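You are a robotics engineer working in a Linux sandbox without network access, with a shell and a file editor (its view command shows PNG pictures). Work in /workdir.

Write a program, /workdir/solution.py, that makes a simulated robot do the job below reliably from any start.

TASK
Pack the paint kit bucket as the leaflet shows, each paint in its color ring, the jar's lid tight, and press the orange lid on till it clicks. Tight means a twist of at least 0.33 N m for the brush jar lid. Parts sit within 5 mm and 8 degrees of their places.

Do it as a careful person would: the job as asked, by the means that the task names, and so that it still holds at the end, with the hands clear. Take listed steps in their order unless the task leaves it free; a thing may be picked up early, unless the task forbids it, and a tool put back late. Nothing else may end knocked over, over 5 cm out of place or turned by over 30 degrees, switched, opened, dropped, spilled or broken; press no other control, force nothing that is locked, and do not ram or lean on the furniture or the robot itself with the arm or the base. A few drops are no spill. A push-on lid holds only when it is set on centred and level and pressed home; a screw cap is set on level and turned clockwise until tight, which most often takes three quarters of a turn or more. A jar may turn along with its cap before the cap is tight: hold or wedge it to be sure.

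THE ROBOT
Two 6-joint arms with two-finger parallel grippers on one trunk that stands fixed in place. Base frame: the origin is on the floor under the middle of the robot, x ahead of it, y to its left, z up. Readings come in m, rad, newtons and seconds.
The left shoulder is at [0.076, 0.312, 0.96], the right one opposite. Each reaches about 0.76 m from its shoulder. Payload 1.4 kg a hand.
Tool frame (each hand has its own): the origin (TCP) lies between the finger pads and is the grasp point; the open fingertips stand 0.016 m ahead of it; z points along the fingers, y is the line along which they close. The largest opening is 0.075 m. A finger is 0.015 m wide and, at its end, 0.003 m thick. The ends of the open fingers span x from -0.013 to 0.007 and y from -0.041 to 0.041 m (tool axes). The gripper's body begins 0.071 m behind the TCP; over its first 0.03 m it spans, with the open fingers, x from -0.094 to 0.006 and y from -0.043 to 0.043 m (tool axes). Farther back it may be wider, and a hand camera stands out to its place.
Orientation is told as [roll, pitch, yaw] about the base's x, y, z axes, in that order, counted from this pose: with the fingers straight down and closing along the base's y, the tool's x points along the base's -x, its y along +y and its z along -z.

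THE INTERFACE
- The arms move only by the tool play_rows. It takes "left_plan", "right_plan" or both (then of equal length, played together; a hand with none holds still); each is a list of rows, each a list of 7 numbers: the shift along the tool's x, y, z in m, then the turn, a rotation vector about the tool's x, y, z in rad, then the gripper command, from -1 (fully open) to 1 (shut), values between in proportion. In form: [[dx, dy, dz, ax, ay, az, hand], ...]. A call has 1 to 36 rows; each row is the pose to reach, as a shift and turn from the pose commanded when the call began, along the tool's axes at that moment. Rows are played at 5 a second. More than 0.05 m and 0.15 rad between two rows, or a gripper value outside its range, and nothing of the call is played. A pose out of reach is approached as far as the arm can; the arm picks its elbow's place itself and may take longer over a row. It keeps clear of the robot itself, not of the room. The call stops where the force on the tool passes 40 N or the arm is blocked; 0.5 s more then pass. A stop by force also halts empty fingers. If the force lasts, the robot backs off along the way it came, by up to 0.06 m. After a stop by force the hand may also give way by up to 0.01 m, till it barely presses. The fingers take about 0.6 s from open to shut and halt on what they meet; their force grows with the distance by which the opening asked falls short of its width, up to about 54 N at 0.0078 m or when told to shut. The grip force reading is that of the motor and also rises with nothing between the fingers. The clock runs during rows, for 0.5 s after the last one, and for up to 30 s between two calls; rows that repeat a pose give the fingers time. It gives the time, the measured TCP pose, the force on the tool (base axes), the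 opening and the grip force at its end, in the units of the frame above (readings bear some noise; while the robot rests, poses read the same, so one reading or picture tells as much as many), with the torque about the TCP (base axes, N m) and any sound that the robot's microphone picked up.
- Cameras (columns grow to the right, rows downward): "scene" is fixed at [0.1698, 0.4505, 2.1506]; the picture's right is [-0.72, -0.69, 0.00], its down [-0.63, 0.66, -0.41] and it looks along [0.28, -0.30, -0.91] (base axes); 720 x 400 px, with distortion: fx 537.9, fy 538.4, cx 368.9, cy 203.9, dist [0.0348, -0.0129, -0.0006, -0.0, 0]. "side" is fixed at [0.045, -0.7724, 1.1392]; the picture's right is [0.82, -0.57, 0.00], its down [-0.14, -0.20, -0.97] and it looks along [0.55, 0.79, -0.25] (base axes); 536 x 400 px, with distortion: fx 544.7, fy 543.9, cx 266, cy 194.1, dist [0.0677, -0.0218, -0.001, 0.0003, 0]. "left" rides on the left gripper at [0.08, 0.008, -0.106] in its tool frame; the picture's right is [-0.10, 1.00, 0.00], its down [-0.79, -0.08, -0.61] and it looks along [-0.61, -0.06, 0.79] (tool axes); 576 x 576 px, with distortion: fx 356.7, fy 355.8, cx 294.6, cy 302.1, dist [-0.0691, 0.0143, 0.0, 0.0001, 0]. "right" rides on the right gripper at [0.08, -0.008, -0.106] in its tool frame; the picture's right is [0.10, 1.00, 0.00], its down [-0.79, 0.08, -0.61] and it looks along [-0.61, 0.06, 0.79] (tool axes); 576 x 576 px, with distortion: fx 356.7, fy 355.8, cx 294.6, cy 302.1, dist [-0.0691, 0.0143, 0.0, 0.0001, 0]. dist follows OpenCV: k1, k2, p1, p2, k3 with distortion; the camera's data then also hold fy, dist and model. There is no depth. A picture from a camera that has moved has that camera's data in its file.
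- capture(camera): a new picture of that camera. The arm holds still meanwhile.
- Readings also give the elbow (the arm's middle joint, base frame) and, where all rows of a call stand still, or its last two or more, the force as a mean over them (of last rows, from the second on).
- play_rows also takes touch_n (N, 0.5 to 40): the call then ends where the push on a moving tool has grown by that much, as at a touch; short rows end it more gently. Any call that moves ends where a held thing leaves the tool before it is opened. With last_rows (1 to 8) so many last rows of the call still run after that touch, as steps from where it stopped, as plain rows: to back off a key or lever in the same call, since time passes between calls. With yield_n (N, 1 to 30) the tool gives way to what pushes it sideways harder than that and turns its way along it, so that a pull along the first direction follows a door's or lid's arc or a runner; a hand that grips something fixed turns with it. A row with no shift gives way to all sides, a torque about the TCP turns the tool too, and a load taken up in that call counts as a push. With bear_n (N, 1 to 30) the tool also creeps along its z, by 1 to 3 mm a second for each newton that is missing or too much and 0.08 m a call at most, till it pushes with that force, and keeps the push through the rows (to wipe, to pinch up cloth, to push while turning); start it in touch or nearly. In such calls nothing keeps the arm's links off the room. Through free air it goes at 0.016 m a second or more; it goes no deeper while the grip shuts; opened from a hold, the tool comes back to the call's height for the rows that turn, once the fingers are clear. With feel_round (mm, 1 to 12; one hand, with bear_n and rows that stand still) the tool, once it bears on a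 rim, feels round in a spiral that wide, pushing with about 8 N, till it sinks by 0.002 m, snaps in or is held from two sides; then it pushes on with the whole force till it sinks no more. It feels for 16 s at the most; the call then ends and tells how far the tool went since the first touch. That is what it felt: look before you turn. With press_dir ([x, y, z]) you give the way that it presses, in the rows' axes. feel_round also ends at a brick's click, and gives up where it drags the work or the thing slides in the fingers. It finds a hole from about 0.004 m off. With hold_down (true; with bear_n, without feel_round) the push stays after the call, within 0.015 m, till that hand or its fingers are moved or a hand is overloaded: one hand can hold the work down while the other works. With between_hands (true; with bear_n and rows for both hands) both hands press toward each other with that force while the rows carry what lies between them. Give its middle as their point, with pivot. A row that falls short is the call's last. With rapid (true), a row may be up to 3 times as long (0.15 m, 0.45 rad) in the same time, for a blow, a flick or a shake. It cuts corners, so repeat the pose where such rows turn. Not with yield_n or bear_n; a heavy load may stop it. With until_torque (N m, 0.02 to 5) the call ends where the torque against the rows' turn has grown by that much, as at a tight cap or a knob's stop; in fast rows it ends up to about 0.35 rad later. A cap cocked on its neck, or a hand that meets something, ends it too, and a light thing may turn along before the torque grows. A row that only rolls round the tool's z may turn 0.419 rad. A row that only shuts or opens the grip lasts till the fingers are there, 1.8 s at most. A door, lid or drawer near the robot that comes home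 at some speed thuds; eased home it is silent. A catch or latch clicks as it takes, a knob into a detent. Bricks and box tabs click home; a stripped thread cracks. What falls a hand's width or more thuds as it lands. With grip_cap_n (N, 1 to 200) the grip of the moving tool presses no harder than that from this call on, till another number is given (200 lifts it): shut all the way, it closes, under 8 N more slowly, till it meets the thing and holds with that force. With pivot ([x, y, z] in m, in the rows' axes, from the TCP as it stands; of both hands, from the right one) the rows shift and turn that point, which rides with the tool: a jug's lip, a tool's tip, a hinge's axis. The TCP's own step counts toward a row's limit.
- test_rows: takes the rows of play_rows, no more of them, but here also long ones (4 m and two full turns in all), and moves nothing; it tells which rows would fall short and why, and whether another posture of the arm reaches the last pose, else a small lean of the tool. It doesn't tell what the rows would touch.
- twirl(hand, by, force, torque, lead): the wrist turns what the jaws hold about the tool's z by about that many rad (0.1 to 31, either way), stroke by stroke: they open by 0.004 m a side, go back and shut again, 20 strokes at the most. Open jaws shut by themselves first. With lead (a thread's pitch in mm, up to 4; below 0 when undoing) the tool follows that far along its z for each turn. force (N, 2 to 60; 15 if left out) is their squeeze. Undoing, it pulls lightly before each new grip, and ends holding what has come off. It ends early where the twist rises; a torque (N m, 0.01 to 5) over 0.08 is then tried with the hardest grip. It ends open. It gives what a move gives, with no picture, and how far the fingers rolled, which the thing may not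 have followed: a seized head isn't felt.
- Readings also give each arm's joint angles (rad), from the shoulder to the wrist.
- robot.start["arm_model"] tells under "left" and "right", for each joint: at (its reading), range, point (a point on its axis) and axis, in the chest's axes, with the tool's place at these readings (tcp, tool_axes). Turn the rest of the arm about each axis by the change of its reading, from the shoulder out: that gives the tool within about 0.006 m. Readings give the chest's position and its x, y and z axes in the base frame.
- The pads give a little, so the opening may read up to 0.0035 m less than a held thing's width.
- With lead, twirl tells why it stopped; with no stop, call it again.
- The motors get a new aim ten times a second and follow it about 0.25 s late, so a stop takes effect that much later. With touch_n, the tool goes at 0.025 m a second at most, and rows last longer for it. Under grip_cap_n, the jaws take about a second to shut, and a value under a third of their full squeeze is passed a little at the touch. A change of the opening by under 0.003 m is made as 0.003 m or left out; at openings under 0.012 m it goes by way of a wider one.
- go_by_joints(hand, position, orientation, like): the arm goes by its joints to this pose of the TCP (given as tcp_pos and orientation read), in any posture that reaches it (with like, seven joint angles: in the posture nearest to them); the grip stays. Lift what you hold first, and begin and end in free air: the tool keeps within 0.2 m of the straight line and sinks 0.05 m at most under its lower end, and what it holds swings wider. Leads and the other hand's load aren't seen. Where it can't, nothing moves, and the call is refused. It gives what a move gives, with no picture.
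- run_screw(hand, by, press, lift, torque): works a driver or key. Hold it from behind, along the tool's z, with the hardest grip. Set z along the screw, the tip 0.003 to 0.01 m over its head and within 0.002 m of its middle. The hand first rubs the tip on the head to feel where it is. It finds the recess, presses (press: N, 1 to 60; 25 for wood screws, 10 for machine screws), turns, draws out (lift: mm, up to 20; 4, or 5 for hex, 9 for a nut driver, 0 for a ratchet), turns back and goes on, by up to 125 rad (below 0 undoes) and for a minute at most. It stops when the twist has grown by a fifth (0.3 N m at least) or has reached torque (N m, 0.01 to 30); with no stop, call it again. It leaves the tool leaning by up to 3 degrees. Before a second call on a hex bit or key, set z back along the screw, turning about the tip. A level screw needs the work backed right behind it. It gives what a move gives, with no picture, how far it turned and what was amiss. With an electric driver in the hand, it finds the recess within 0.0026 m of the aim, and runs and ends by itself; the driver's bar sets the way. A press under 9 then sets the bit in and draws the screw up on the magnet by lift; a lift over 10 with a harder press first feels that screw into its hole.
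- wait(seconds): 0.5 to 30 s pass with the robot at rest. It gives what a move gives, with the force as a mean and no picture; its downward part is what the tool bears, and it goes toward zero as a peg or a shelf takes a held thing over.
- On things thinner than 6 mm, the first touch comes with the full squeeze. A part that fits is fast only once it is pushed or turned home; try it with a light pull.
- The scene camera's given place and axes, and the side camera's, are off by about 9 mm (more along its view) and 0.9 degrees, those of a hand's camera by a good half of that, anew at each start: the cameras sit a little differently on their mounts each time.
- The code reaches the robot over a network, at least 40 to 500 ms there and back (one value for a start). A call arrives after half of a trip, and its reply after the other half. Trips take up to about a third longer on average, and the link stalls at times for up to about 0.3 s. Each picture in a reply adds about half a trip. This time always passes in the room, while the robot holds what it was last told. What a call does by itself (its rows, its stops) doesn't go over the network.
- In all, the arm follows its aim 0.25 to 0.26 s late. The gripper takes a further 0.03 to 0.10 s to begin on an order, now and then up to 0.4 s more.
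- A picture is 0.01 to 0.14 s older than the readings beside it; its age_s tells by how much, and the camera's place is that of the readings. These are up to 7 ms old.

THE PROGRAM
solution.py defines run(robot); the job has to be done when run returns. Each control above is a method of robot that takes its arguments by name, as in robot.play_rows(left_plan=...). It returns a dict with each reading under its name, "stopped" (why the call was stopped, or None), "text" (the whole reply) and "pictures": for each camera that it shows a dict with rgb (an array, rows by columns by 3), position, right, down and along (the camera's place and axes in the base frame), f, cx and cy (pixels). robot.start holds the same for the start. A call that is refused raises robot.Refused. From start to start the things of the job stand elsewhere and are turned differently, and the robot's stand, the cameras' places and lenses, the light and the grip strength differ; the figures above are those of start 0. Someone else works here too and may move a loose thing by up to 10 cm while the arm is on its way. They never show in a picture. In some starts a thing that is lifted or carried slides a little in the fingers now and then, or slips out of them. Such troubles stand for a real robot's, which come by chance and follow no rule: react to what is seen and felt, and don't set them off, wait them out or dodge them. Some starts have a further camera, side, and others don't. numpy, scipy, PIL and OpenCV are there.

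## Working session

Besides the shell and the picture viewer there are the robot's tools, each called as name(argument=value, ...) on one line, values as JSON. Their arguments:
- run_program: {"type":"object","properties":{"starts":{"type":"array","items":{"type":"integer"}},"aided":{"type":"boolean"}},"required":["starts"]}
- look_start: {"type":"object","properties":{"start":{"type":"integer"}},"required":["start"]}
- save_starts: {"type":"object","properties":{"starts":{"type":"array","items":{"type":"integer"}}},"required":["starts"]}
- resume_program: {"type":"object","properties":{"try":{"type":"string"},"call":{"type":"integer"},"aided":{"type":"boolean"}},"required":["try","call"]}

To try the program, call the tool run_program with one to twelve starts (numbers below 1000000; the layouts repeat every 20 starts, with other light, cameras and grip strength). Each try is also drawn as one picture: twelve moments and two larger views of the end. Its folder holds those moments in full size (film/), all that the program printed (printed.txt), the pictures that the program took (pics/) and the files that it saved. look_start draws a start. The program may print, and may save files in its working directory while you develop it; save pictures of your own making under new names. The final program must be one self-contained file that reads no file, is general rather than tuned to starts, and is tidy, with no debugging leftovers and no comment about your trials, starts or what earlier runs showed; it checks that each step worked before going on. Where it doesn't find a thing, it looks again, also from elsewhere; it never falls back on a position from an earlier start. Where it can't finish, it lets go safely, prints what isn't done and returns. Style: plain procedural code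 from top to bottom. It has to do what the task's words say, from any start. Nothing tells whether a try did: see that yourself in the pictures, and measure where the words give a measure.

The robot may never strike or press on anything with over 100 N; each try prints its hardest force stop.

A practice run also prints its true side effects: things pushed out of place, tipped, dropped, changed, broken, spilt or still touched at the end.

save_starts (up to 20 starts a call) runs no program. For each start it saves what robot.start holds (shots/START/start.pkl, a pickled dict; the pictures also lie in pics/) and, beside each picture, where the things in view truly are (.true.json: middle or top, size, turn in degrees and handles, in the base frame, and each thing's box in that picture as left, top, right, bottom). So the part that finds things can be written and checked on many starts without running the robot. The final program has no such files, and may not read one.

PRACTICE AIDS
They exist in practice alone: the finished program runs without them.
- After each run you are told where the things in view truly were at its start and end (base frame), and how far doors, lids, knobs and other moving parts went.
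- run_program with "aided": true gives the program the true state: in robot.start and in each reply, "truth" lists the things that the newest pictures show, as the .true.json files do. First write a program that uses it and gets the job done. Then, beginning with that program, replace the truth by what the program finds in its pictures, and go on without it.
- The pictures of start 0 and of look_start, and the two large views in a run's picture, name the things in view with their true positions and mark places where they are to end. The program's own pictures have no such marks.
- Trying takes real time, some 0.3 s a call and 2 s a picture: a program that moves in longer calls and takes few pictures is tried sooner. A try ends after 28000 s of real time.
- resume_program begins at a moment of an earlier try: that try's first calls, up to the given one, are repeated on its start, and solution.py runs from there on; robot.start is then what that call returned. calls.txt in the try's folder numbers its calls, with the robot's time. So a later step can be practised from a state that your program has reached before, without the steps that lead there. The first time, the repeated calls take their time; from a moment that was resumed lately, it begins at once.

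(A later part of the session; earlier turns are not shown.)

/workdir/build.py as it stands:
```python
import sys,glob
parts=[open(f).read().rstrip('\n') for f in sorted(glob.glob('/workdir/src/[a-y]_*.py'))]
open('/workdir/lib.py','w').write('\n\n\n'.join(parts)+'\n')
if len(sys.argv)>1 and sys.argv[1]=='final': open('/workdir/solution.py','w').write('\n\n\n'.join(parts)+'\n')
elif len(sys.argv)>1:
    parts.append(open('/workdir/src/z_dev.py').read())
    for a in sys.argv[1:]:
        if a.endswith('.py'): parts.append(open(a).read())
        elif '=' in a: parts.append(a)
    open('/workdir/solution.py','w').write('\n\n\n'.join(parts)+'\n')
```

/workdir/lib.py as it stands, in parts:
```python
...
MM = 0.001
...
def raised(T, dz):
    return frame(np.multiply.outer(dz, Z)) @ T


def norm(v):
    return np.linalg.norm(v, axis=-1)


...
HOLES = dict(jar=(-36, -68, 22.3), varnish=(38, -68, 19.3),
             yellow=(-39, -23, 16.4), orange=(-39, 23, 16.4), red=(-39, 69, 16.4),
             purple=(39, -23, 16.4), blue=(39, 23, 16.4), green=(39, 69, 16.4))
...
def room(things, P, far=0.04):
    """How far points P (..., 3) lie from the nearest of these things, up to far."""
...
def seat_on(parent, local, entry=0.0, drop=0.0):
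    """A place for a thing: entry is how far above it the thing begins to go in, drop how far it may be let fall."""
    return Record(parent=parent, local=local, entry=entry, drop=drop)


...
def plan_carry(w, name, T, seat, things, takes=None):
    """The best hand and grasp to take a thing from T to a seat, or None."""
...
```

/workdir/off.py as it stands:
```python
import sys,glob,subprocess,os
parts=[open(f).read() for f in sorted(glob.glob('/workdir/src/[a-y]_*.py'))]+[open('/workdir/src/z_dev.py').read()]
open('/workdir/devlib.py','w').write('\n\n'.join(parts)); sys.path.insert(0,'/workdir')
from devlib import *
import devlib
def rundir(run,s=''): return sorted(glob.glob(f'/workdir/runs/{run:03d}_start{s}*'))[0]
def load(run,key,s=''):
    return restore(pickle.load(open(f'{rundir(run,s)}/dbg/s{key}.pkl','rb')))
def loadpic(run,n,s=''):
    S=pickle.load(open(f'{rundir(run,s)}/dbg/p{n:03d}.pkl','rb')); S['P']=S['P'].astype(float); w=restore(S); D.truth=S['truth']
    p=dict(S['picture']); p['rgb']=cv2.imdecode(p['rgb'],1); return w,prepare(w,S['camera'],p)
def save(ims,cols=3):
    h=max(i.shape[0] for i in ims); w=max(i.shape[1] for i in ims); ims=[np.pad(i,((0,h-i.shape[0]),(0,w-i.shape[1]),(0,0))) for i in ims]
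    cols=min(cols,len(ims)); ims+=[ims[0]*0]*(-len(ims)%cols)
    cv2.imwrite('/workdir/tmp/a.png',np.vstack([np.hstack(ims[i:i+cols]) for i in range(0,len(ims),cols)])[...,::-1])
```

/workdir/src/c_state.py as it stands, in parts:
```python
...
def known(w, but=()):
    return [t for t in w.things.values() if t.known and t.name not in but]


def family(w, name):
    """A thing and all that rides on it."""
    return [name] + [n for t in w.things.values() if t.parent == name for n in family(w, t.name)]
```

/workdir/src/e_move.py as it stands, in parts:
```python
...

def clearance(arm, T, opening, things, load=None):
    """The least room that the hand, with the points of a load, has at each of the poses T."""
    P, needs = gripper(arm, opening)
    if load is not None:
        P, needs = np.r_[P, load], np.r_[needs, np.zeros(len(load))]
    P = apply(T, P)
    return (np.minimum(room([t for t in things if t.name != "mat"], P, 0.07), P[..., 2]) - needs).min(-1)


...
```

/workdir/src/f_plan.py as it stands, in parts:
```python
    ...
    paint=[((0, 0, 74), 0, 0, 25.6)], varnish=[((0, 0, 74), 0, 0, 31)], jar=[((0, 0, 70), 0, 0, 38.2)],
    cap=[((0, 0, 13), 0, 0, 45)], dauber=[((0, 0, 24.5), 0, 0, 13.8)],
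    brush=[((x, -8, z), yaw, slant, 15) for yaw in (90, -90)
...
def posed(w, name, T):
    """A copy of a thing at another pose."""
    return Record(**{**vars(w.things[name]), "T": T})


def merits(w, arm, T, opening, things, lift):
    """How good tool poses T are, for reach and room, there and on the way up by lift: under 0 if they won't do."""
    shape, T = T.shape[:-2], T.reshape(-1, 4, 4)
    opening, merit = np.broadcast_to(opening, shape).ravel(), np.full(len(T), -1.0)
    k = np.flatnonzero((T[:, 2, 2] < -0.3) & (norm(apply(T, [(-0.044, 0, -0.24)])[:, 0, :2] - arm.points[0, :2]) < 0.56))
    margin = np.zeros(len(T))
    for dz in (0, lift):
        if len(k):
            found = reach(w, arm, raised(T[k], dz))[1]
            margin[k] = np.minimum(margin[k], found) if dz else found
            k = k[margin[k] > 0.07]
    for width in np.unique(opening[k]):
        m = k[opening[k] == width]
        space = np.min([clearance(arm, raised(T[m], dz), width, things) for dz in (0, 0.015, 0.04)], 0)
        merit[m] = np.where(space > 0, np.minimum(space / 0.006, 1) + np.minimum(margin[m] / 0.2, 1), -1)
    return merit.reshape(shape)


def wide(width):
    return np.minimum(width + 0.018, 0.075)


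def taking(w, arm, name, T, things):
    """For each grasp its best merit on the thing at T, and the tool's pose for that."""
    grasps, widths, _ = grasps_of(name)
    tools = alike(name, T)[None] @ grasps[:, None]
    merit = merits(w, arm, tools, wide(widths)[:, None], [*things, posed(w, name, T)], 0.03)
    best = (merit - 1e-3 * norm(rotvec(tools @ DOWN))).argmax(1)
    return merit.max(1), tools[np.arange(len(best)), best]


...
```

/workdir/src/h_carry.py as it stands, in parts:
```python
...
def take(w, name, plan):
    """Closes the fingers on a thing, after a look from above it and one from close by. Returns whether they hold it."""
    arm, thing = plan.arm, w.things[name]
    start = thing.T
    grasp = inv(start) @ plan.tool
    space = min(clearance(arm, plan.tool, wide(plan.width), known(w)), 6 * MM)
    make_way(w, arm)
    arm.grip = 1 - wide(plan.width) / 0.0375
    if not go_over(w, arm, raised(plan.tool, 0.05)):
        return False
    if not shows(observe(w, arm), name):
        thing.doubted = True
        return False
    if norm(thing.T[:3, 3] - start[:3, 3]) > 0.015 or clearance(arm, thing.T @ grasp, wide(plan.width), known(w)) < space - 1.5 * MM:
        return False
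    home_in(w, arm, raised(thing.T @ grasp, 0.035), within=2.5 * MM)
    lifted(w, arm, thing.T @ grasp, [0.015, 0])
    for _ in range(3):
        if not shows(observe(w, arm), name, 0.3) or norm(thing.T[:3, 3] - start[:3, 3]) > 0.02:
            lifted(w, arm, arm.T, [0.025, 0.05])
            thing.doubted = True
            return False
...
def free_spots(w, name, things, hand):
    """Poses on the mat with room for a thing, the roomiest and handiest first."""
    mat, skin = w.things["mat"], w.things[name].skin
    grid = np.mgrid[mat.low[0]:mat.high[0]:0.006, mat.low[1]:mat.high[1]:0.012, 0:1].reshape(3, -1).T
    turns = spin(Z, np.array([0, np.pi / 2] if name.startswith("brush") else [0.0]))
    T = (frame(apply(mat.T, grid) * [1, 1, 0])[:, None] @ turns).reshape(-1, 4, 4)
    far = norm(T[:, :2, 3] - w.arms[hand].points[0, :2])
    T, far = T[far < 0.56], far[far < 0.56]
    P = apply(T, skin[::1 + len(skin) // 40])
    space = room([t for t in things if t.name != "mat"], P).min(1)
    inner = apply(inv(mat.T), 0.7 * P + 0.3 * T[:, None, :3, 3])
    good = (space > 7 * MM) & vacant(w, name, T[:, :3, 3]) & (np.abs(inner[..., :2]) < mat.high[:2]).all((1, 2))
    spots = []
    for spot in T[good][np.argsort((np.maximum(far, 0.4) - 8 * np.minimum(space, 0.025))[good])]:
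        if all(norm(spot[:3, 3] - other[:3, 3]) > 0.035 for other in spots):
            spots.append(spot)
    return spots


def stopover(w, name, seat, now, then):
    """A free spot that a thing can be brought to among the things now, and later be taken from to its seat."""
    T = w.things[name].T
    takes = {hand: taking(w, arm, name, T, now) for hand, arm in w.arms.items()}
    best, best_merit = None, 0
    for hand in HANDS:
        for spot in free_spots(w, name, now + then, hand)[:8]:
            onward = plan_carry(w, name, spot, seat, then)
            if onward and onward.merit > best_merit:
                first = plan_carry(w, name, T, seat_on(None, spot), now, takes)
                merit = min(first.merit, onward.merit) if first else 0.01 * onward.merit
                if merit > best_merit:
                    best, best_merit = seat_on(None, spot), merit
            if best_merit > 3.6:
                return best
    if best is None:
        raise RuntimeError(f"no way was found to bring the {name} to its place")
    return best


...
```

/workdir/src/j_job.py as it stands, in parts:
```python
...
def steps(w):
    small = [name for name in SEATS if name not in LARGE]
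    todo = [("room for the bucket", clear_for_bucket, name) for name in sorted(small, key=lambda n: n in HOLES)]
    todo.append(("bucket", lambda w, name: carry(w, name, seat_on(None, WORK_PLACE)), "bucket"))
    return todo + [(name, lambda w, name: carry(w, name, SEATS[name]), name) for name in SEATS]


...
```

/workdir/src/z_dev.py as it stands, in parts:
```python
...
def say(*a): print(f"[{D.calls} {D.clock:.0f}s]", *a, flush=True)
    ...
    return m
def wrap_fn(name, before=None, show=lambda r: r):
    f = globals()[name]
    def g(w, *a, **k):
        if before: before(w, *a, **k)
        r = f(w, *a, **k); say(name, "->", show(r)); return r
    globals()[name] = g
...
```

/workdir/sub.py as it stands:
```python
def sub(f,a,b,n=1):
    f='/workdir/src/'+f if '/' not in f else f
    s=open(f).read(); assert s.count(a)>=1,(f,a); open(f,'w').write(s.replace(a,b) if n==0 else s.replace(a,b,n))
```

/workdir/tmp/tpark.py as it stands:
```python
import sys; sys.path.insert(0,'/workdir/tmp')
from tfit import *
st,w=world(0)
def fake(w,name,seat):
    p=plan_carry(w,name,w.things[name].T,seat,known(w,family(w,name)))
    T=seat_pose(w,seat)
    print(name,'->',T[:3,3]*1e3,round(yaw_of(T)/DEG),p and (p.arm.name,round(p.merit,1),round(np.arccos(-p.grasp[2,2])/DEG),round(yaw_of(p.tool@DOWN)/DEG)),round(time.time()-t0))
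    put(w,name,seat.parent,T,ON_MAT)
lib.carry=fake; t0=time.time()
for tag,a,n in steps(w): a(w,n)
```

resume_program(try="011_start0", call=34, aided=true)

```text
start 0: the program ran to its end; ended at 391 s after 164 calls; force stops 0; side effects: none; picture: runs/013_start0/film.png
truly, at the start (base frame, m): paint caddy middle [0.505, -0.29, 0.791], turned -90.0 degrees; travel paint middle [0.455, 0.253, 0.79], turned -16.0 degrees; travel paint middle [0.525, 0.385, 0.79], turned 95.0 degrees; travel paint middle [0.455, 0.385, 0.79], turned -90.0 degrees; travel paint middle [0.525, 0.253, 0.79], turned 169.0 degrees; travel paint middle [0.455, 0.187, 0.79], turned 21.0 degrees; travel paint middle [0.455, 0.319, 0.79], turned -53.0 degrees; varnish bottle middle [0.525, 0.319, 0.79], turned -10.0 degrees; brush jar middle [0.525, 0.187, 0.787], turned -90.0 degrees; brush tray middle [0.68, -0.295, 0.766], turned -90.0 degrees; short foam brush middle [0.445, -0.01, 0.757], turned -90.0 degrees; sponge dauber middle [0.45, -0.14, 0.764], turned -90.0 degrees; short foam brush middle [0.5, -0.01, 0.757], turned -90.0 degrees; sponge dauber middle [0.515, -0.14, 0.764], turned -90.0 degrees; brush jar lid middle [0.455, 0.13, 0.757], turned -90.0 degrees; paint kit lid middle [0.665, 0.285, 0.768], turned -90.0 degrees
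truly, at the end (base frame, m): paint caddy middle [0.505, -0.29, 0.791], turned -90.0 degrees; travel paint middle [0.455, 0.253, 0.79], turned -16.0 degrees; travel paint middle [0.525, 0.385, 0.79], turned 95.0 degrees; travel paint middle [0.455, 0.385, 0.79], turned -90.0 degrees; travel paint middle [0.525, 0.253, 0.79], turned 169.0 degrees; travel paint middle [0.455, 0.187, 0.79], turned 21.0 degrees; travel paint middle [0.463, 0.319, 0.79], turned -52.0 degrees; varnish bottle middle [0.525, 0.319, 0.79], turned -10.0 degrees; brush jar middle [0.525, 0.187, 0.787], turned -90.0 degrees; brush tray middle [0.68, -0.295, 0.766], turned -90.0 degrees; short foam brush middle [0.411, 0.358, 0.757], turned -89.0 degrees; sponge dauber middle [0.452, -0.149, 0.764], turned -71.0 degrees; short foam brush middle [0.418, -0.251, 0.757], turned -88.0 degrees; sponge dauber middle [0.515, -0.14, 0.764], turned -90.0 degrees; brush jar lid middle [0.414, -0.422, 0.757], turned -136.0 degrees; paint kit lid middle [0.665, 0.285, 0.768], turned -90.0 degrees
0.8] tilt 0.0/0
[135 290s]   look 30 r all 0.68 low: | dauber 1 0.73/62 err [-4.9 -0.2  0.8] tilt 0.0/0
[138 296s] take -> False
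[138 296s] take dauber 1 at [ 447.3 -139.9    0.2] right merit 4.1 lean 10 bearing -15
[142 301s]   look 31 r all 0.72 low: | dauber 1 0.78/79 err [-5.2 -0.3  0.7] tilt 0.0/0
[145 306s]   look 32 r all 0.68 low: | dauber 1 0.73/63 err [-5.2 -0.3  0.6] tilt 0.0/0
[148 312s] take -> False
[148 312s] take dauber 1 at [ 449.  -142.     0.1] right merit 4.1 lean 10 bearing -15
[152 317s]   look 33 r all 0.72 low: | dauber 1 0.81/79 err [-5.2 -0.2  0.6] tilt 0.0/0
[155 321s]   look 34 r all 0.66 low: | dauber 1 0.67/67 err [-5.2 -0.2  0.6] tilt 0.1/0
[158 327s] take -> False
[158 327s] take dauber 1 at [ 449.  -142.     0.1] right merit 4.1 lean 10 bearing -15
[162 333s]   look 35 r all 0.73 low: | dauber 1 0.75/79 err [-4.5 -0.   0.5] tilt 0.1/0
[165 337s]   look 36 r all 0.68 low: | dauber 1 0.63/62 err [-4.5 -0.1  0.4] tilt 0.1/0
[168 343s] take -> False
[168 343s] take dauber 1 at [ 448.7 -143.9   -0. ] right merit 4.1 lean 10 bearing -15
[172 349s]   look 37 r all 0.71 low: | dauber 1 0.76/79 err [-4.5  0.4  0.4] tilt 0.1/0
[175 353s]   look 38 r all 0.68 low: | dauber 1 0.75/63 err [-4.5  0.3  0.3] tilt 0.1/0
[178 358s] take -> False
[178 358s] take dauber 1 at [ 448.8 -144.4   -0.1] right merit 4.1 lean 10 bearing -15
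[182 364s]   look 39 r all 0.74 low: | dauber 1 0.77/79 err [-4.9 -0.   0.3] tilt 0.1/0
[185 368s]   look 40 r all 0.68 low: | dauber 1 0.66/62 err [-4.9  0.8  0.3] tilt 0.2/0
[188 374s] take -> False
[188 374s] take dauber 1 at [ 447.4 -145.    -0.2] right merit 4.1 lean 10 bearing -15
[192 380s]   look 41 r all 0.72 low: | dauber 1 0.75/79 err [-5.4  0.6  0.3] tilt 0.2/0
[195 384s]   look 42 r all 0.68 low: | dauber 1 0.72/64 err [-5.3  0.6  0.2] tilt 0.2/0
[198 390s] take -> False
[198 390s] Traceback (most recent call last):
  File "solution.py", line 1491, in run
    say(f"== STEP {i} {tag} {name} real {time.time() - D.t0:.0f}"); action(w, name)
                                                                    ~~~~~~^^^^^^^^^
  File "solution.py", line 1389, in clear_for_bucket
    carry(w, name, stopover(w, name, seat, known(w, [name]), then))
    ~~~~~^^^^^^^^^^^^^^^^^^^^^^^^^^^^^^^^^^^^^^^^^^^^^^^^^^^^^^^^^^
  File "solution.py", line 1353, in carry
    raise RuntimeError(f"the {name} could not be brought to its place")
RuntimeError: the dauber 1 could not be brought to its place

[198 390s] END real 351
```

```bash
cd /workdir; grep -v "^$" runs/013_start0/printed.txt | head -42 | cut -c1-150; python m.py 13 30 32 38 crop=150,130,450,430 k=1.5
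```

```text
[34 0s] == STEP 1 room for the bucket brush 1 real 53
[34 0s] take brush 1 at [497.1 -11.6  -0.1] right merit 3.7 lean 8 bearing 89
[38 109s]   look 12 r all 0.59 low:bucket0.3/38,jar0.4/28 | brush 1 0.56/103 err [-3.7 -1.   2. ] tilt 0.0/0
[44 120s]   look 13 r all 0.25 low:brush 10.0/78 | brush 1 0.00/78 err [51.1 -1.2  4.1] tilt 0.0/0
[45 122s] take -> False
[45 122s] hunt brush 1
[49 129s]   look 14 r all 0.70 low:brush 10.0/95 | brush 1 0.00/95 err [51.3 -0.8  3.2] tilt 0.0/0
[49 129s] locate -> ['brush 1']
[50 129s]   look 15 r all 0.75 low: | brush 1 0.52/85 err [-3.1 -0.6  3. ] tilt 0.0/0
[50 129s] hunt -> None
[50 129s] take brush 1 at [526.7  38.6  -0. ] right merit 2.5 lean 20 bearing 92
[53 139s]   look 16 r all 0.70 low: | brush 1 0.62/85 err [-2.7 -0.7  1.9] tilt 0.0/0
[59 149s]   look 17 r all 0.61 low: | brush 1 0.55/100 err [-2.7 -0.9  2. ] tilt 0.0/0
[64 156s]   look 18 r all 0.61 low: | brush 1 0.54/100 err [-2.8 -1.1  1.8] tilt 0.0/0
[68 163s] take -> True
[68 163s] set brush 1 w 14.5 on None [ 406.2 -253.     0. ]
[72 172s]   look 19 r all 0.86 low: | brush 1 0.85/46 err [-6.4 -0.5  4.8] tilt 3.7/2
[78 181s]   look 20 r all 0.71 low: | brush 1 0.55/49 err [-6.5 -0.2  4. ] tilt 0.5/4
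[84 190s]   look 21 r all 0.72 low:brush 20.1/20 | brush 1 0.62/78 err [-6.4  0.5  2. ] tilt 0.0/0
[84 190s] set_down -> True
[84 190s] == STEP 2 room for the bucket brush 2 real 161
[84 190s] take brush 2 at [441.  -10.8   0.2] left merit 3.6 lean 8 bearing -91
[88 207s]   look 22 l all 0.68 low: | brush 2 0.57/90 err [-4.5 -0.3  2.3] tilt 0.0/0
[94 216s]   look 23 l all 0.64 low: | brush 2 0.59/88 err [-4.3 -0.1  1.6] tilt 0.0/0
[95 218s] take -> True
[95 218s] set brush 2 w 14.5 on None [410.6 358.7   0. ]
[99 227s]   look 24 l all 0.52 low: | brush 2 0.74/54 err [-0.9  2.5  0.8] tilt 0.5/1
[104 234s]   look 25 l all 0.51 low:purple0.3/25 | brush 2 0.52/54 err [-1.2  1.4  0.4] tilt 0.2/0
[109 241s]   look 26 l all 0.47 low:purple0.1/51 | brush 2 0.65/89 err [-1.7  2.3  0.5] tilt 0.0/0
[109 241s] set_down -> True
[109 241s] == STEP 3 room for the bucket dauber 1 real 215
[109 241s] take dauber 1 at [ 445.1 -141.2    0.2] right merit 4.1 lean 10 bearing -15
[114 258s]   look 27 r all 0.69 low:brush 10.3/79 | dauber 1 0.81/79 err [-5.  -0.2  1. ] tilt 0.0/0
[119 266s]   look 28 r all 0.67 low: | dauber 1 0.73/66 err [-5.  -0.1  1. ] tilt 0.0/0
[126 277s] take -> False
[126 277s] take dauber 1 at [ 445.2 -140.8    0.2] right merit 4.1 lean 10 bearing -15
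[130 283s]   look 29 r all 0.71 low: | dauber 1 0.80/79 err [-4.9 -0.2  0.8] tilt 0.0/0
[135 290s]   look 30 r all 0.68 low: | dauber 1 0.73/62 err [-4.9 -0.2  0.8] tilt 0.0/0
[138 296s] take -> False
[138 296s] take dauber 1 at [ 447.3 -139.9    0.2] right merit 4.1 lean 10 bearing -15
[142 301s]   look 31 r all 0.72 low: | dauber 1 0.78/79 err [-5.2 -0.3  0.7] tilt 0.0/0
[145 306s]   look 32 r all 0.68 low: | dauber 1 0.73/63 err [-5.2 -0.3  0.6] tilt 0.0/0
```

View /workdir/tmp/a.png

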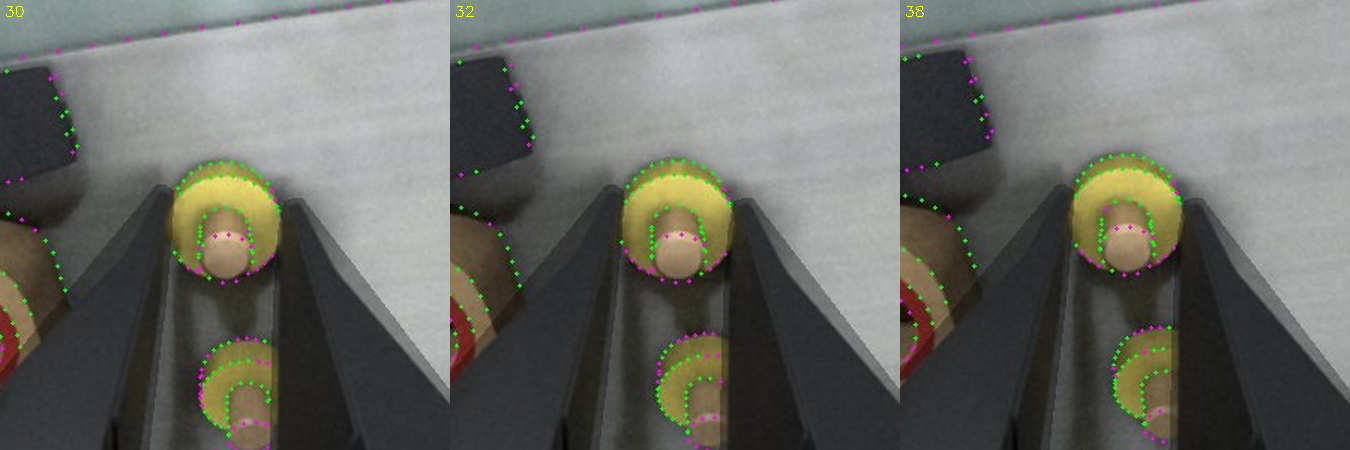

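```bash
cd /workdir; python - <<'E'
from sub import sub
sub('f_plan.py','dauber=[((0, 0, 24.5), 0, 0, 13.8)]','dauber=[((0, 0, 28), 0, 0, 12)]')
sub('e_move.py','''def clearance(arm, T, opening, things, load=None):
    """The least room that the hand, with the points of a load, has at each of the poses T."""
''','''def clearance(arm, T, opening, things, load=None):
    """The least room that the hand, with the points of a load, has among things at each of the poses T."""
''')
sub('e_move.py','''    return (np.minimum(room([t for t in things if t.name != "mat"], P, 0.07), P[..., 2]) - needs).min(-1)''','''    above = P[..., 2] + 6 * MM
    return (np.minimum(room([t for t in things if t.name != "mat"], P, 0.055), above) - needs).min(-1)''')
s=open('src/f_plan.py').read()
s=s.replace("def merits(w, arm, T, opening, things, lift):","def merits(w, arm, T, opening, things, lift, target=()):")
s=s.replace("""        merit[m] = np.where(space > 0, np.minimum(space / 0.006, 1) + np.minimum(margin[m] / 0.2, 1), -1)
""","""        fits = (space > 0) & (clearance(arm, T[m], width, target) > 6 * MM - (len(target) > 0) * 4 * MM)
        merit[m] = np.where(fits, 1.5 * np.sqrt(np.clip(space / 0.012, 0, 1)) + 0.8 * np.minimum(margin[m] / 0.2, 1), -1)
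""")
s=s.replace("[*things, posed(w, name, T)], 0.03)","things, 0.03, [posed(w, name, T)])")
open('src/f_plan.py','w').write(s)
E
sed -n '/^def gripper/,/^def tip_point/p' src/e_move.py
```

```text
def gripper(arm, opening):
    """Points on the hand in its tool frame, each with the room that it needs."""
    ribs = np.array([[(6.5, 0, 15), (7.5, 0, -15), (8, 2, -50), (8, 3, -70)],
                     [(6.5, 2.5, 15), (8, 7, -15), (8.5, 21, -50), (8.5, 24, -70)],
                     [(-6, 0, 15), (-29, 0, -15), (-59, 2, -50), (-66, 3, -70)],
                     [(-6, 2.5, 15), (-29, 4, -15), (-59, 10, -50), (-66, 20, -70)]]) * MM
    ribs = np.concatenate([ribs[:2], *between(ribs[:2], ribs[2:], 4)])
    finger = np.concatenate([between(a, b, 4) for rib in ribs for a, b in zip(rib, rib[1:])] + [ribs[:, 0]])
    corners = np.array([(6, 45, -71), (-94, 45, -71), (-94, -45, -71), (6, -45, -71), (6, 45, -71)]) * MM
    body = np.concatenate([between(a, b, 14) for a, b in zip(corners, corners[1:])] + [between(corners[0], corners[2], 6)])
    balls = np.r_[between((-44 * MM, 0, -0.08), (-44 * MM, 0, -0.26), 6), between((0, 0, -0.14), arm.given_mount[:3, 3], 5)]
    P = np.concatenate([*on_fingers(finger, opening), body, balls])
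    needs = np.r_[np.where(P[:-11, 2] > 8 * MM, -4, 0), [38] * 6, [8] * 4, 18] * MM
    return P, needs


def clearance(arm, T, opening, things, load=None):
    """The least room that the hand, with the points of a load, has among things at each of the poses T."""
    P, needs = gripper(arm, opening)
    if load is not None:
        P, needs = np.r_[P, load], np.r_[needs, np.zeros(len(load))]
    P = apply(T, P)
    above = P[..., 2] + 6 * MM
    return (np.minimum(room([t for t in things if t.name != "mat"], P, 0.055), above) - needs).min(-1)


def tip_point(w, arm):
```

```bash
cd /workdir; python - <<'E'
from sub import sub
sub('e_move.py','''    above = P[..., 2] + 6 * MM
    return (np.minimum(room([t for t in things if t.name != "mat"], P, 0.055), above) - needs).min(-1)''','''    standing = [t for t in things if t.name != "mat"]
    space = room(standing, P, 0.065)
    return ((np.minimum(space, P[..., 2]) if len(standing) < len(things) else space) - needs).min(-1)''')
sub('f_plan.py',"clearance(arm, raised(T[m], dz), width, things) for","clearance(arm, raised(T[m], dz), width, standing) for")
sub('f_plan.py',"(clearance(arm, T[m], width, target) > 6 * MM - (len(target) > 0) * 4 * MM)","(clearance(arm, T[m], width, [w.things[\"mat\"], *target]) > 0)")
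sub('f_plan.py',"    for width in np.unique(opening[k]):","    standing = [t for t in things if t.name != \"mat\"]\n    for width in np.unique(opening[k]):")
sub('h_carry.py',"space = min(clearance(arm, plan.tool, wide(plan.width), known(w)), 6 * MM)","others = known(w, [\"mat\", *family(w, name)])\n    space = min(clearance(arm, plan.tool, wide(plan.width), others), 8 * MM)")
sub('h_carry.py',"wide(plan.width), known(w)) < space - 1.5 * MM","wide(plan.width), others) < space - 2 * MM")
sub('h_carry.py',"best_merit > 3.6","best_merit > 4.1")
sub('j_job.py',"key=lambda n: n in HOLES","key=lambda n: (n in HOLES, -w.things[n].high[1])")
sub('z_dev.py','def wrap_fn(','''_set_fingers = set_fingers
def set_fingers(w, arm, opening):
    _set_fingers(w, arm, opening)
    if opening == 0: say(f"  shut {arm.opening * 1e3:.1f}")
def wrap_fn(''')
E
python build.py dev STOP=17 VERB=1 "RESUME=('010_start0',0)";python tmp/tpark.py | tr -d ' ' | sed 's/np.float64//' | tr '\n' ' '
```

```text
brush1->[411.9-252.30.]0('right',(4.4),0,90)5 brush2->[411.9287.70.]0('left',(4.1),21,-91)8 cap->[417.9-420.30.]0('right',(4.5),30,60)20 dauber1->[411.9131.70.]0('right',(4.5),22,0)23 dauber2->[411.9419.70.]0('left',(4.4),37,-45)24 bucket->[455.-30.0.]0('left',(4.4),37,0)31 caddy->[455.-30.2.5]0('right',(4.5),15,90)31 jar->[419.-98.6.5]0('left',(3.7),20,75)32 cap->[419.-98.70.5]0('right',(3.1),0,0)32 varnish->[493.-98.6.5]0('left',(4.0),30,0)33 yellow->[416.-53.6.5]0('left',(4.0),10,-30)34 orange->[416.-7.6.5]0('left',(4.7),8,0)34 red->[416.39.6.5]0('left',(4.0),0,0)36 purple->[494.-53.6.5]0('left',(4.1),30,0)36 blue->[494.-7.6.5]0('left',(4.4),22,0)37 green->[494.39.6.5]0('left',(4.0),22,0)38 tray->[455.-30.96.]0('right',(4.4),37,0)38 brush1->[501.-30.99.]0('right',(3.0),22,90)38 brush2->[409.-30.99.]0('left',(3.1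),8,-90)39 dauber1->[455.36.99.]0('left',(4.6),0,45)39 dauber2->[455.-96.99.]0('left',(4.3),30,0)40 lid->[455.-30.126.]0None40 
```

```bash
cd /workdir; python - <<'E'
from sub import sub
sub('h_carry.py',"[0, np.pi / 2] if name","[0, -np.pi / 2, np.pi / 2] if name")
sub('h_carry.py',"""            onward = plan_carry(w, name, spot, seat, then)
            if onward and onward.merit > best_merit:
                first = plan_carry(w, name, T, seat_on(None, spot), now, takes)
                merit = min(first.merit, onward.merit) if first else 0.01 * onward.merit
                if merit > best_merit:
                    best, best_merit = seat_on(None, spot), merit
            if best_merit > 4.1:
                return best
""","""            first = plan_carry(w, name, T, seat_on(None, spot), now, takes)
            onward = plan_carry(w, name, spot, seat, then) if first or best_merit < 1 else None
            merit = onward and (first.merit + onward.merit if first else 0.1 * onward.merit)
            if merit and merit > best_merit:
                best, best_merit = seat_on(None, spot), merit
""")
sub('h_carry.py',"if all(norm(spot[:3, 3] - other[:3, 3]) > 0.035 for other in spots):","if all(norm(spot[:3, 3] - other[:3, 3]) > 0.05 or norm(spot[:3, 0] - other[:3, 0]) > 1 for other in spots):")
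sub('h_carry.py',"[:8]:","[:6]:")
E
python build.py dev STOP=17 VERB=1 "RESUME=('010_start0',0)";python tmp/tpark.py | tr -d ' ' | sed 's/np.float64//' | tr '\n' ' '
```

```text
brush1->[453.9-432.30.]-90('right',(4.6),8,90)2 brush2->[411.9-252.30.]0('right',(4.1),21,91)5 cap->[579.9-420.30.]0('right',(4.5),30,60)12 dauber1->[411.9131.70.]0('right',(4.5),22,0)21 dauber2->[411.9-384.30.]0('right',(4.6),0,-75)32 bucket->[455.-30.0.]0('left',(4.4),37,0)42 caddy->[455.-30.2.5]0('right',(4.5),15,90)42 jar->[419.-98.6.5]0('left',(3.7),20,75)44 cap->[419.-98.70.5]0('right',(3.1),10,-120)45 varnish->[493.-98.6.5]0('left',(4.0),30,0)45 yellow->[416.-53.6.5]0('left',(4.0),10,-30)47 orange->[416.-7.6.5]0('left',(4.7),8,0)48 red->[416.39.6.5]0('left',(4.0),0,0)50 purple->[494.-53.6.5]0('left',(4.1),30,0)51 blue->[494.-7.6.5]0('left',(4.4),22,0)53 green->[494.39.6.5]0('left',(4.0),22,0)54 tray->[455.-30.96.]0('right',(4.4),37,0)55 brush1->[501.-30.99.]0('right',(3.0),22,0)55 brush2->[409.-30.99.]0('right',(3.2),0,90)55 dauber1->[455.36.99.]0('left',(4.6),0,45)56 dauber2->[455.-96.99.]0('right',(4.7),8,0)57 lid->[455.-30.126.]0None57 
```

resume_program(try="010_start0", call=11, aided=true)

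```text
start 0: the program ran to its end; ended at 286 s after 148 calls; force stops 24, the hardest at 43 N; side effects: kit caddy is still touched; kit brush0 is still touched; picture: runs/014_start0/film.png
truly, at the start (base frame, m): paint caddy middle [0.505, -0.29, 0.791], turned -90.0 degrees; travel paint middle [0.455, 0.253, 0.79], turned -16.0 degrees; travel paint middle [0.525, 0.385, 0.79], turned 95.0 degrees; travel paint middle [0.455, 0.385, 0.79], turned -90.0 degrees; travel paint middle [0.525, 0.253, 0.79], turned 169.0 degrees; travel paint middle [0.455, 0.187, 0.79], turned 21.0 degrees; travel paint middle [0.455, 0.319, 0.79], turned -53.0 degrees; varnish bottle middle [0.525, 0.319, 0.79], turned -10.0 degrees; brush jar middle [0.525, 0.187, 0.787], turned -90.0 degrees; brush tray middle [0.68, -0.295, 0.766], turned -90.0 degrees; short foam brush middle [0.445, -0.01, 0.757], turned -90.0 degrees; sponge dauber middle [0.45, -0.14, 0.764], turned -90.0 degrees; short foam brush middle [0.5, -0.01, 0.757], turned -90.0 degrees; sponge dauber middle [0.515, -0.14, 0.764], turned -90.0 degrees; brush jar lid middle [0.455, 0.13, 0.757], turned -90.0 degrees; paint kit lid middle [0.665, 0.285, 0.768], turned -90.0 degrees
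truly, at the end (base frame, m): paint caddy middle [0.477, -0.268, 0.791], turned -88.0 degrees; travel paint middle [0.455, 0.253, 0.79], turned -16.0 degrees; travel paint middle [0.525, 0.385, 0.79], turned 95.0 degrees; travel paint middle [0.455, 0.385, 0.79], turned -90.0 degrees; travel paint middle [0.525, 0.253, 0.79], turned 169.0 degrees; travel paint middle [0.455, 0.187, 0.79], turned 21.0 degrees; travel paint middle [0.455, 0.319, 0.79], turned -53.0 degrees; varnish bottle middle [0.525, 0.319, 0.79], turned -10.0 degrees; brush jar middle [0.525, 0.187, 0.787], turned -90.0 degrees; brush tray middle [0.681, -0.295, 0.766], turned -90.0 degrees; short foam brush middle [0.423, -0.331, 0.786], turned -91.0 degrees; sponge dauber middle [0.451, -0.14, 0.764], turned -90.0 degrees; short foam brush middle [0.453, -0.43, 0.757], turned -177.0 degrees; sponge dauber middle [0.516, -0.14, 0.764], turned -90.0 degrees; brush jar lid middle [0.456, 0.13, 0.757], turned -90.0 degrees; paint kit lid middle [0.665, 0.285, 0.768], turned -90.0 degrees
r the stop); the commanded pose is now the measured one stopped in row 5 (right hand): the force on the tool passed its limit at 41 N (the readings are from after the stop); the commanded pose is now the measured one
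[145 264s]   ! play_rows {} stopped in row 5 (right hand): the force on the tool passed its limit at 40 N (the readings are from after the stop); the commanded pose is now the measured one stopped in row 5 (right hand): the force on the tool passed its limit at 40 N (the readings are from after the stop); the commanded pose is now the measured one
[146 264s]   look 30 r all 0.19 low:caddy0.0/335,dauber 20.1/19 | brush 2 0.40/42 err [-10.3  -6.1   6. ] tilt 2.8/2
[149 270s]   ! play_rows {} stopped in row 5 (right hand): the force on the tool passed its limit at 40 N (the readings are from after the stop); the commanded pose is now the measured one stopped in row 5 (right hand): the force on the tool passed its limit at 40 N (the readings are from after the stop); the commanded pose is now the measured one
[151 272s]   look 31 r all 0.18 low:brush 20.4/41,caddy0.0/333,dauber 20.1/18 | brush 2 0.39/41 err [-10.6  -6.    5.1] tilt 2.8/2
[153 276s]   ! play_rows {} stopped in row 5 (right hand): the force on the tool passed its limit at 41 N (the readings are from after the stop); the commanded pose is now the measured one stopped in row 5 (right hand): the force on the tool passed its limit at 41 N (the readings are from after the stop); the commanded pose is now the measured one
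[156 281s]   ! play_rows {} stopped in row 5 (right hand): the force on the tool passed its limit at 42 N (the readings are from after the stop); the commanded pose is now the measured one stopped in row 5 (right hand): the force on the tool passed its limit at 42 N (the readings are from after the stop); the commanded pose is now the measured one
[159 286s] set_down -> False
[159 286s] Traceback (most recent call last):
  File "solution.py", line 1497, in run
    say(f"== STEP {i} {tag} {name} real {time.time() - D.t0:.0f}"); action(w, name)
                                                                    ~~~~~~^^^^^^^^^
  File "solution.py", line 1391, in clear_for_bucket
    carry(w, name, stopover(w, name, seat, known(w, [name]), then))
    ~~~~~^^^^^^^^^^^^^^^^^^^^^^^^^^^^^^^^^^^^^^^^^^^^^^^^^^^^^^^^^^
  File "solution.py", line 1354, in carry
    raise RuntimeError(f"the {name} would not go in")
RuntimeError: the brush 2 would not go in

[159 286s] END real 322
```

```bash
cd /workdir; grep -v "^$" runs/014_start0/printed.txt | head -24 | cut -c1-170; python m.py 14 12 13 14 15 16 17 k=0.7
```

```text
[11 0s] == STEP 0 room for the bucket brush 1 real 0
[11 0s] take brush 1 at [499.3  -3.5   0. ] right merit 4.1 lean 21 bearing 96
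[14 51s]   look 6 r all 0.55 low: | brush 1 0.58/85 err [-3.4  0.3  2.4] tilt 0.0/0
[18 58s]   look 7 r all 0.42 low:brush 20.2/51,cap0.3/16 | brush 1 0.53/100 err [-3.4  0.5  1.7] tilt 0.0/0
[23 64s]   look 8 r all 0.41 low:brush 20.2/50 | brush 1 0.45/100 err [-3.8 -0.3  1.4] tilt 0.0/0
[28 71s]   look 9 r all 0.45 low:brush 20.3/50 | brush 1 0.49/100 err [-3.7 -0.3  1.4] tilt 0.0/0
[33 79s]   shut 14.5
[33 79s] take -> True
[33 79s] set brush 1 w 14.5 on None [ 444.5 -436.1    0. ]
[37 91s]   look 10 r all 0.79 low: | brush 1 0.67/49 err [-8.5 -6.   6.2] tilt 3.4/1
[40 94s]   look 11 r all 0.82 low: | brush 1 0.71/49 err [-9.7 -6.3  7.1] tilt 0.8/3
[46 103s]   look 12 r all 0.77 low: | brush 1 0.79/80 err [-9.4 -5.8  4.2] tilt 0.0/0
[46 103s] set_down -> True
[46 103s] == STEP 1 room for the bucket brush 2 real 59
[46 103s] take brush 2 at [441.6 -10.8   0. ] right merit 4.3 lean 0 bearing 89
[50 116s]   look 13 r all 0.64 low: | brush 2 0.62/103 err [-4.2  0.2  3.9] tilt 0.0/0
[53 121s]   look 14 r all 0.53 low: | brush 2 0.55/103 err [-4.2  0.2  4.4] tilt 0.0/0
[57 127s]   shut 14.5
[57 127s] take -> True
[57 127s] set brush 2 w 14.5 on None [ 404.6 -330.3    0. ]
[60 133s]   look 15 r all 0.21 low:caddy0.0/551 | brush 2 0.40/45 err [-7.7 -2.8  5.5] tilt 3.7/1
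[64 140s]   look 16 r all 0.14 low:caddy0.0/257 | brush 2 0.43/46 err [-7.3 -4.7  2.2] tilt 3.1/1
[66 144s]   ! play_rows {} stopped in row 5 (right hand): the force on the tool passed its limit at 42 N (the readings are from after the stop); the commanded pose is now
[69 148s]   look 17 r all 0.15 low:caddy0.0/252 | brush 2 0.42/45 err [-8.7 -4.3 -0.9] tilt 3.3/0
```

View /workdir/tmp/a.png

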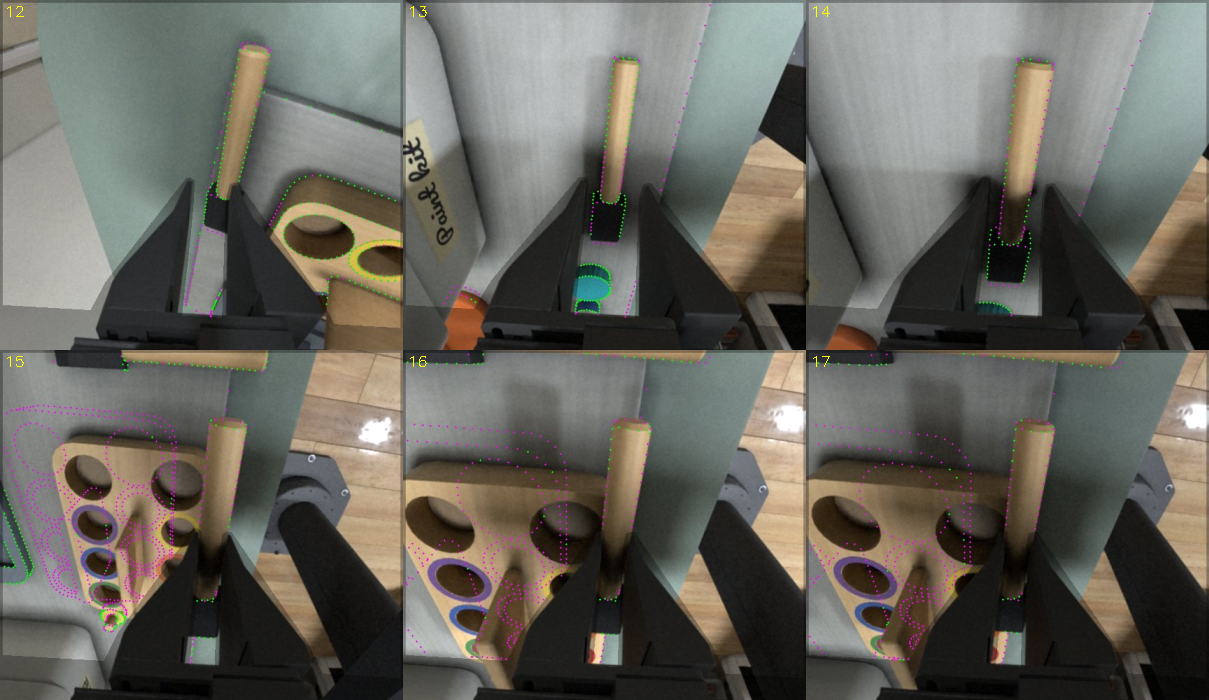

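```bash
cd /workdir; cat > tmp/t1.py <<'E'
import sys; sys.path.insert(0,'/workdir')
from off import *
ims=[]
for r,n,c in((14,14,(200,70,420,440)),(14,16,(150,0,470,250)),(13,21,(170,60,420,440)),(13,27,(180,130,420,400))):
    w,pic=loadpic(r,n); im=np.clip(255*(pic.image/200)**.6,0,255).astype('u1')[c[1]:c[3],c[0]:c[2]]; ims.append(cv2.resize(im,None,fx=1.5,fy=1.5,interpolation=cv2.INTER_CUBIC))
save(ims,4)
E
python tmp/t1.py
```

```text
(no output)
```

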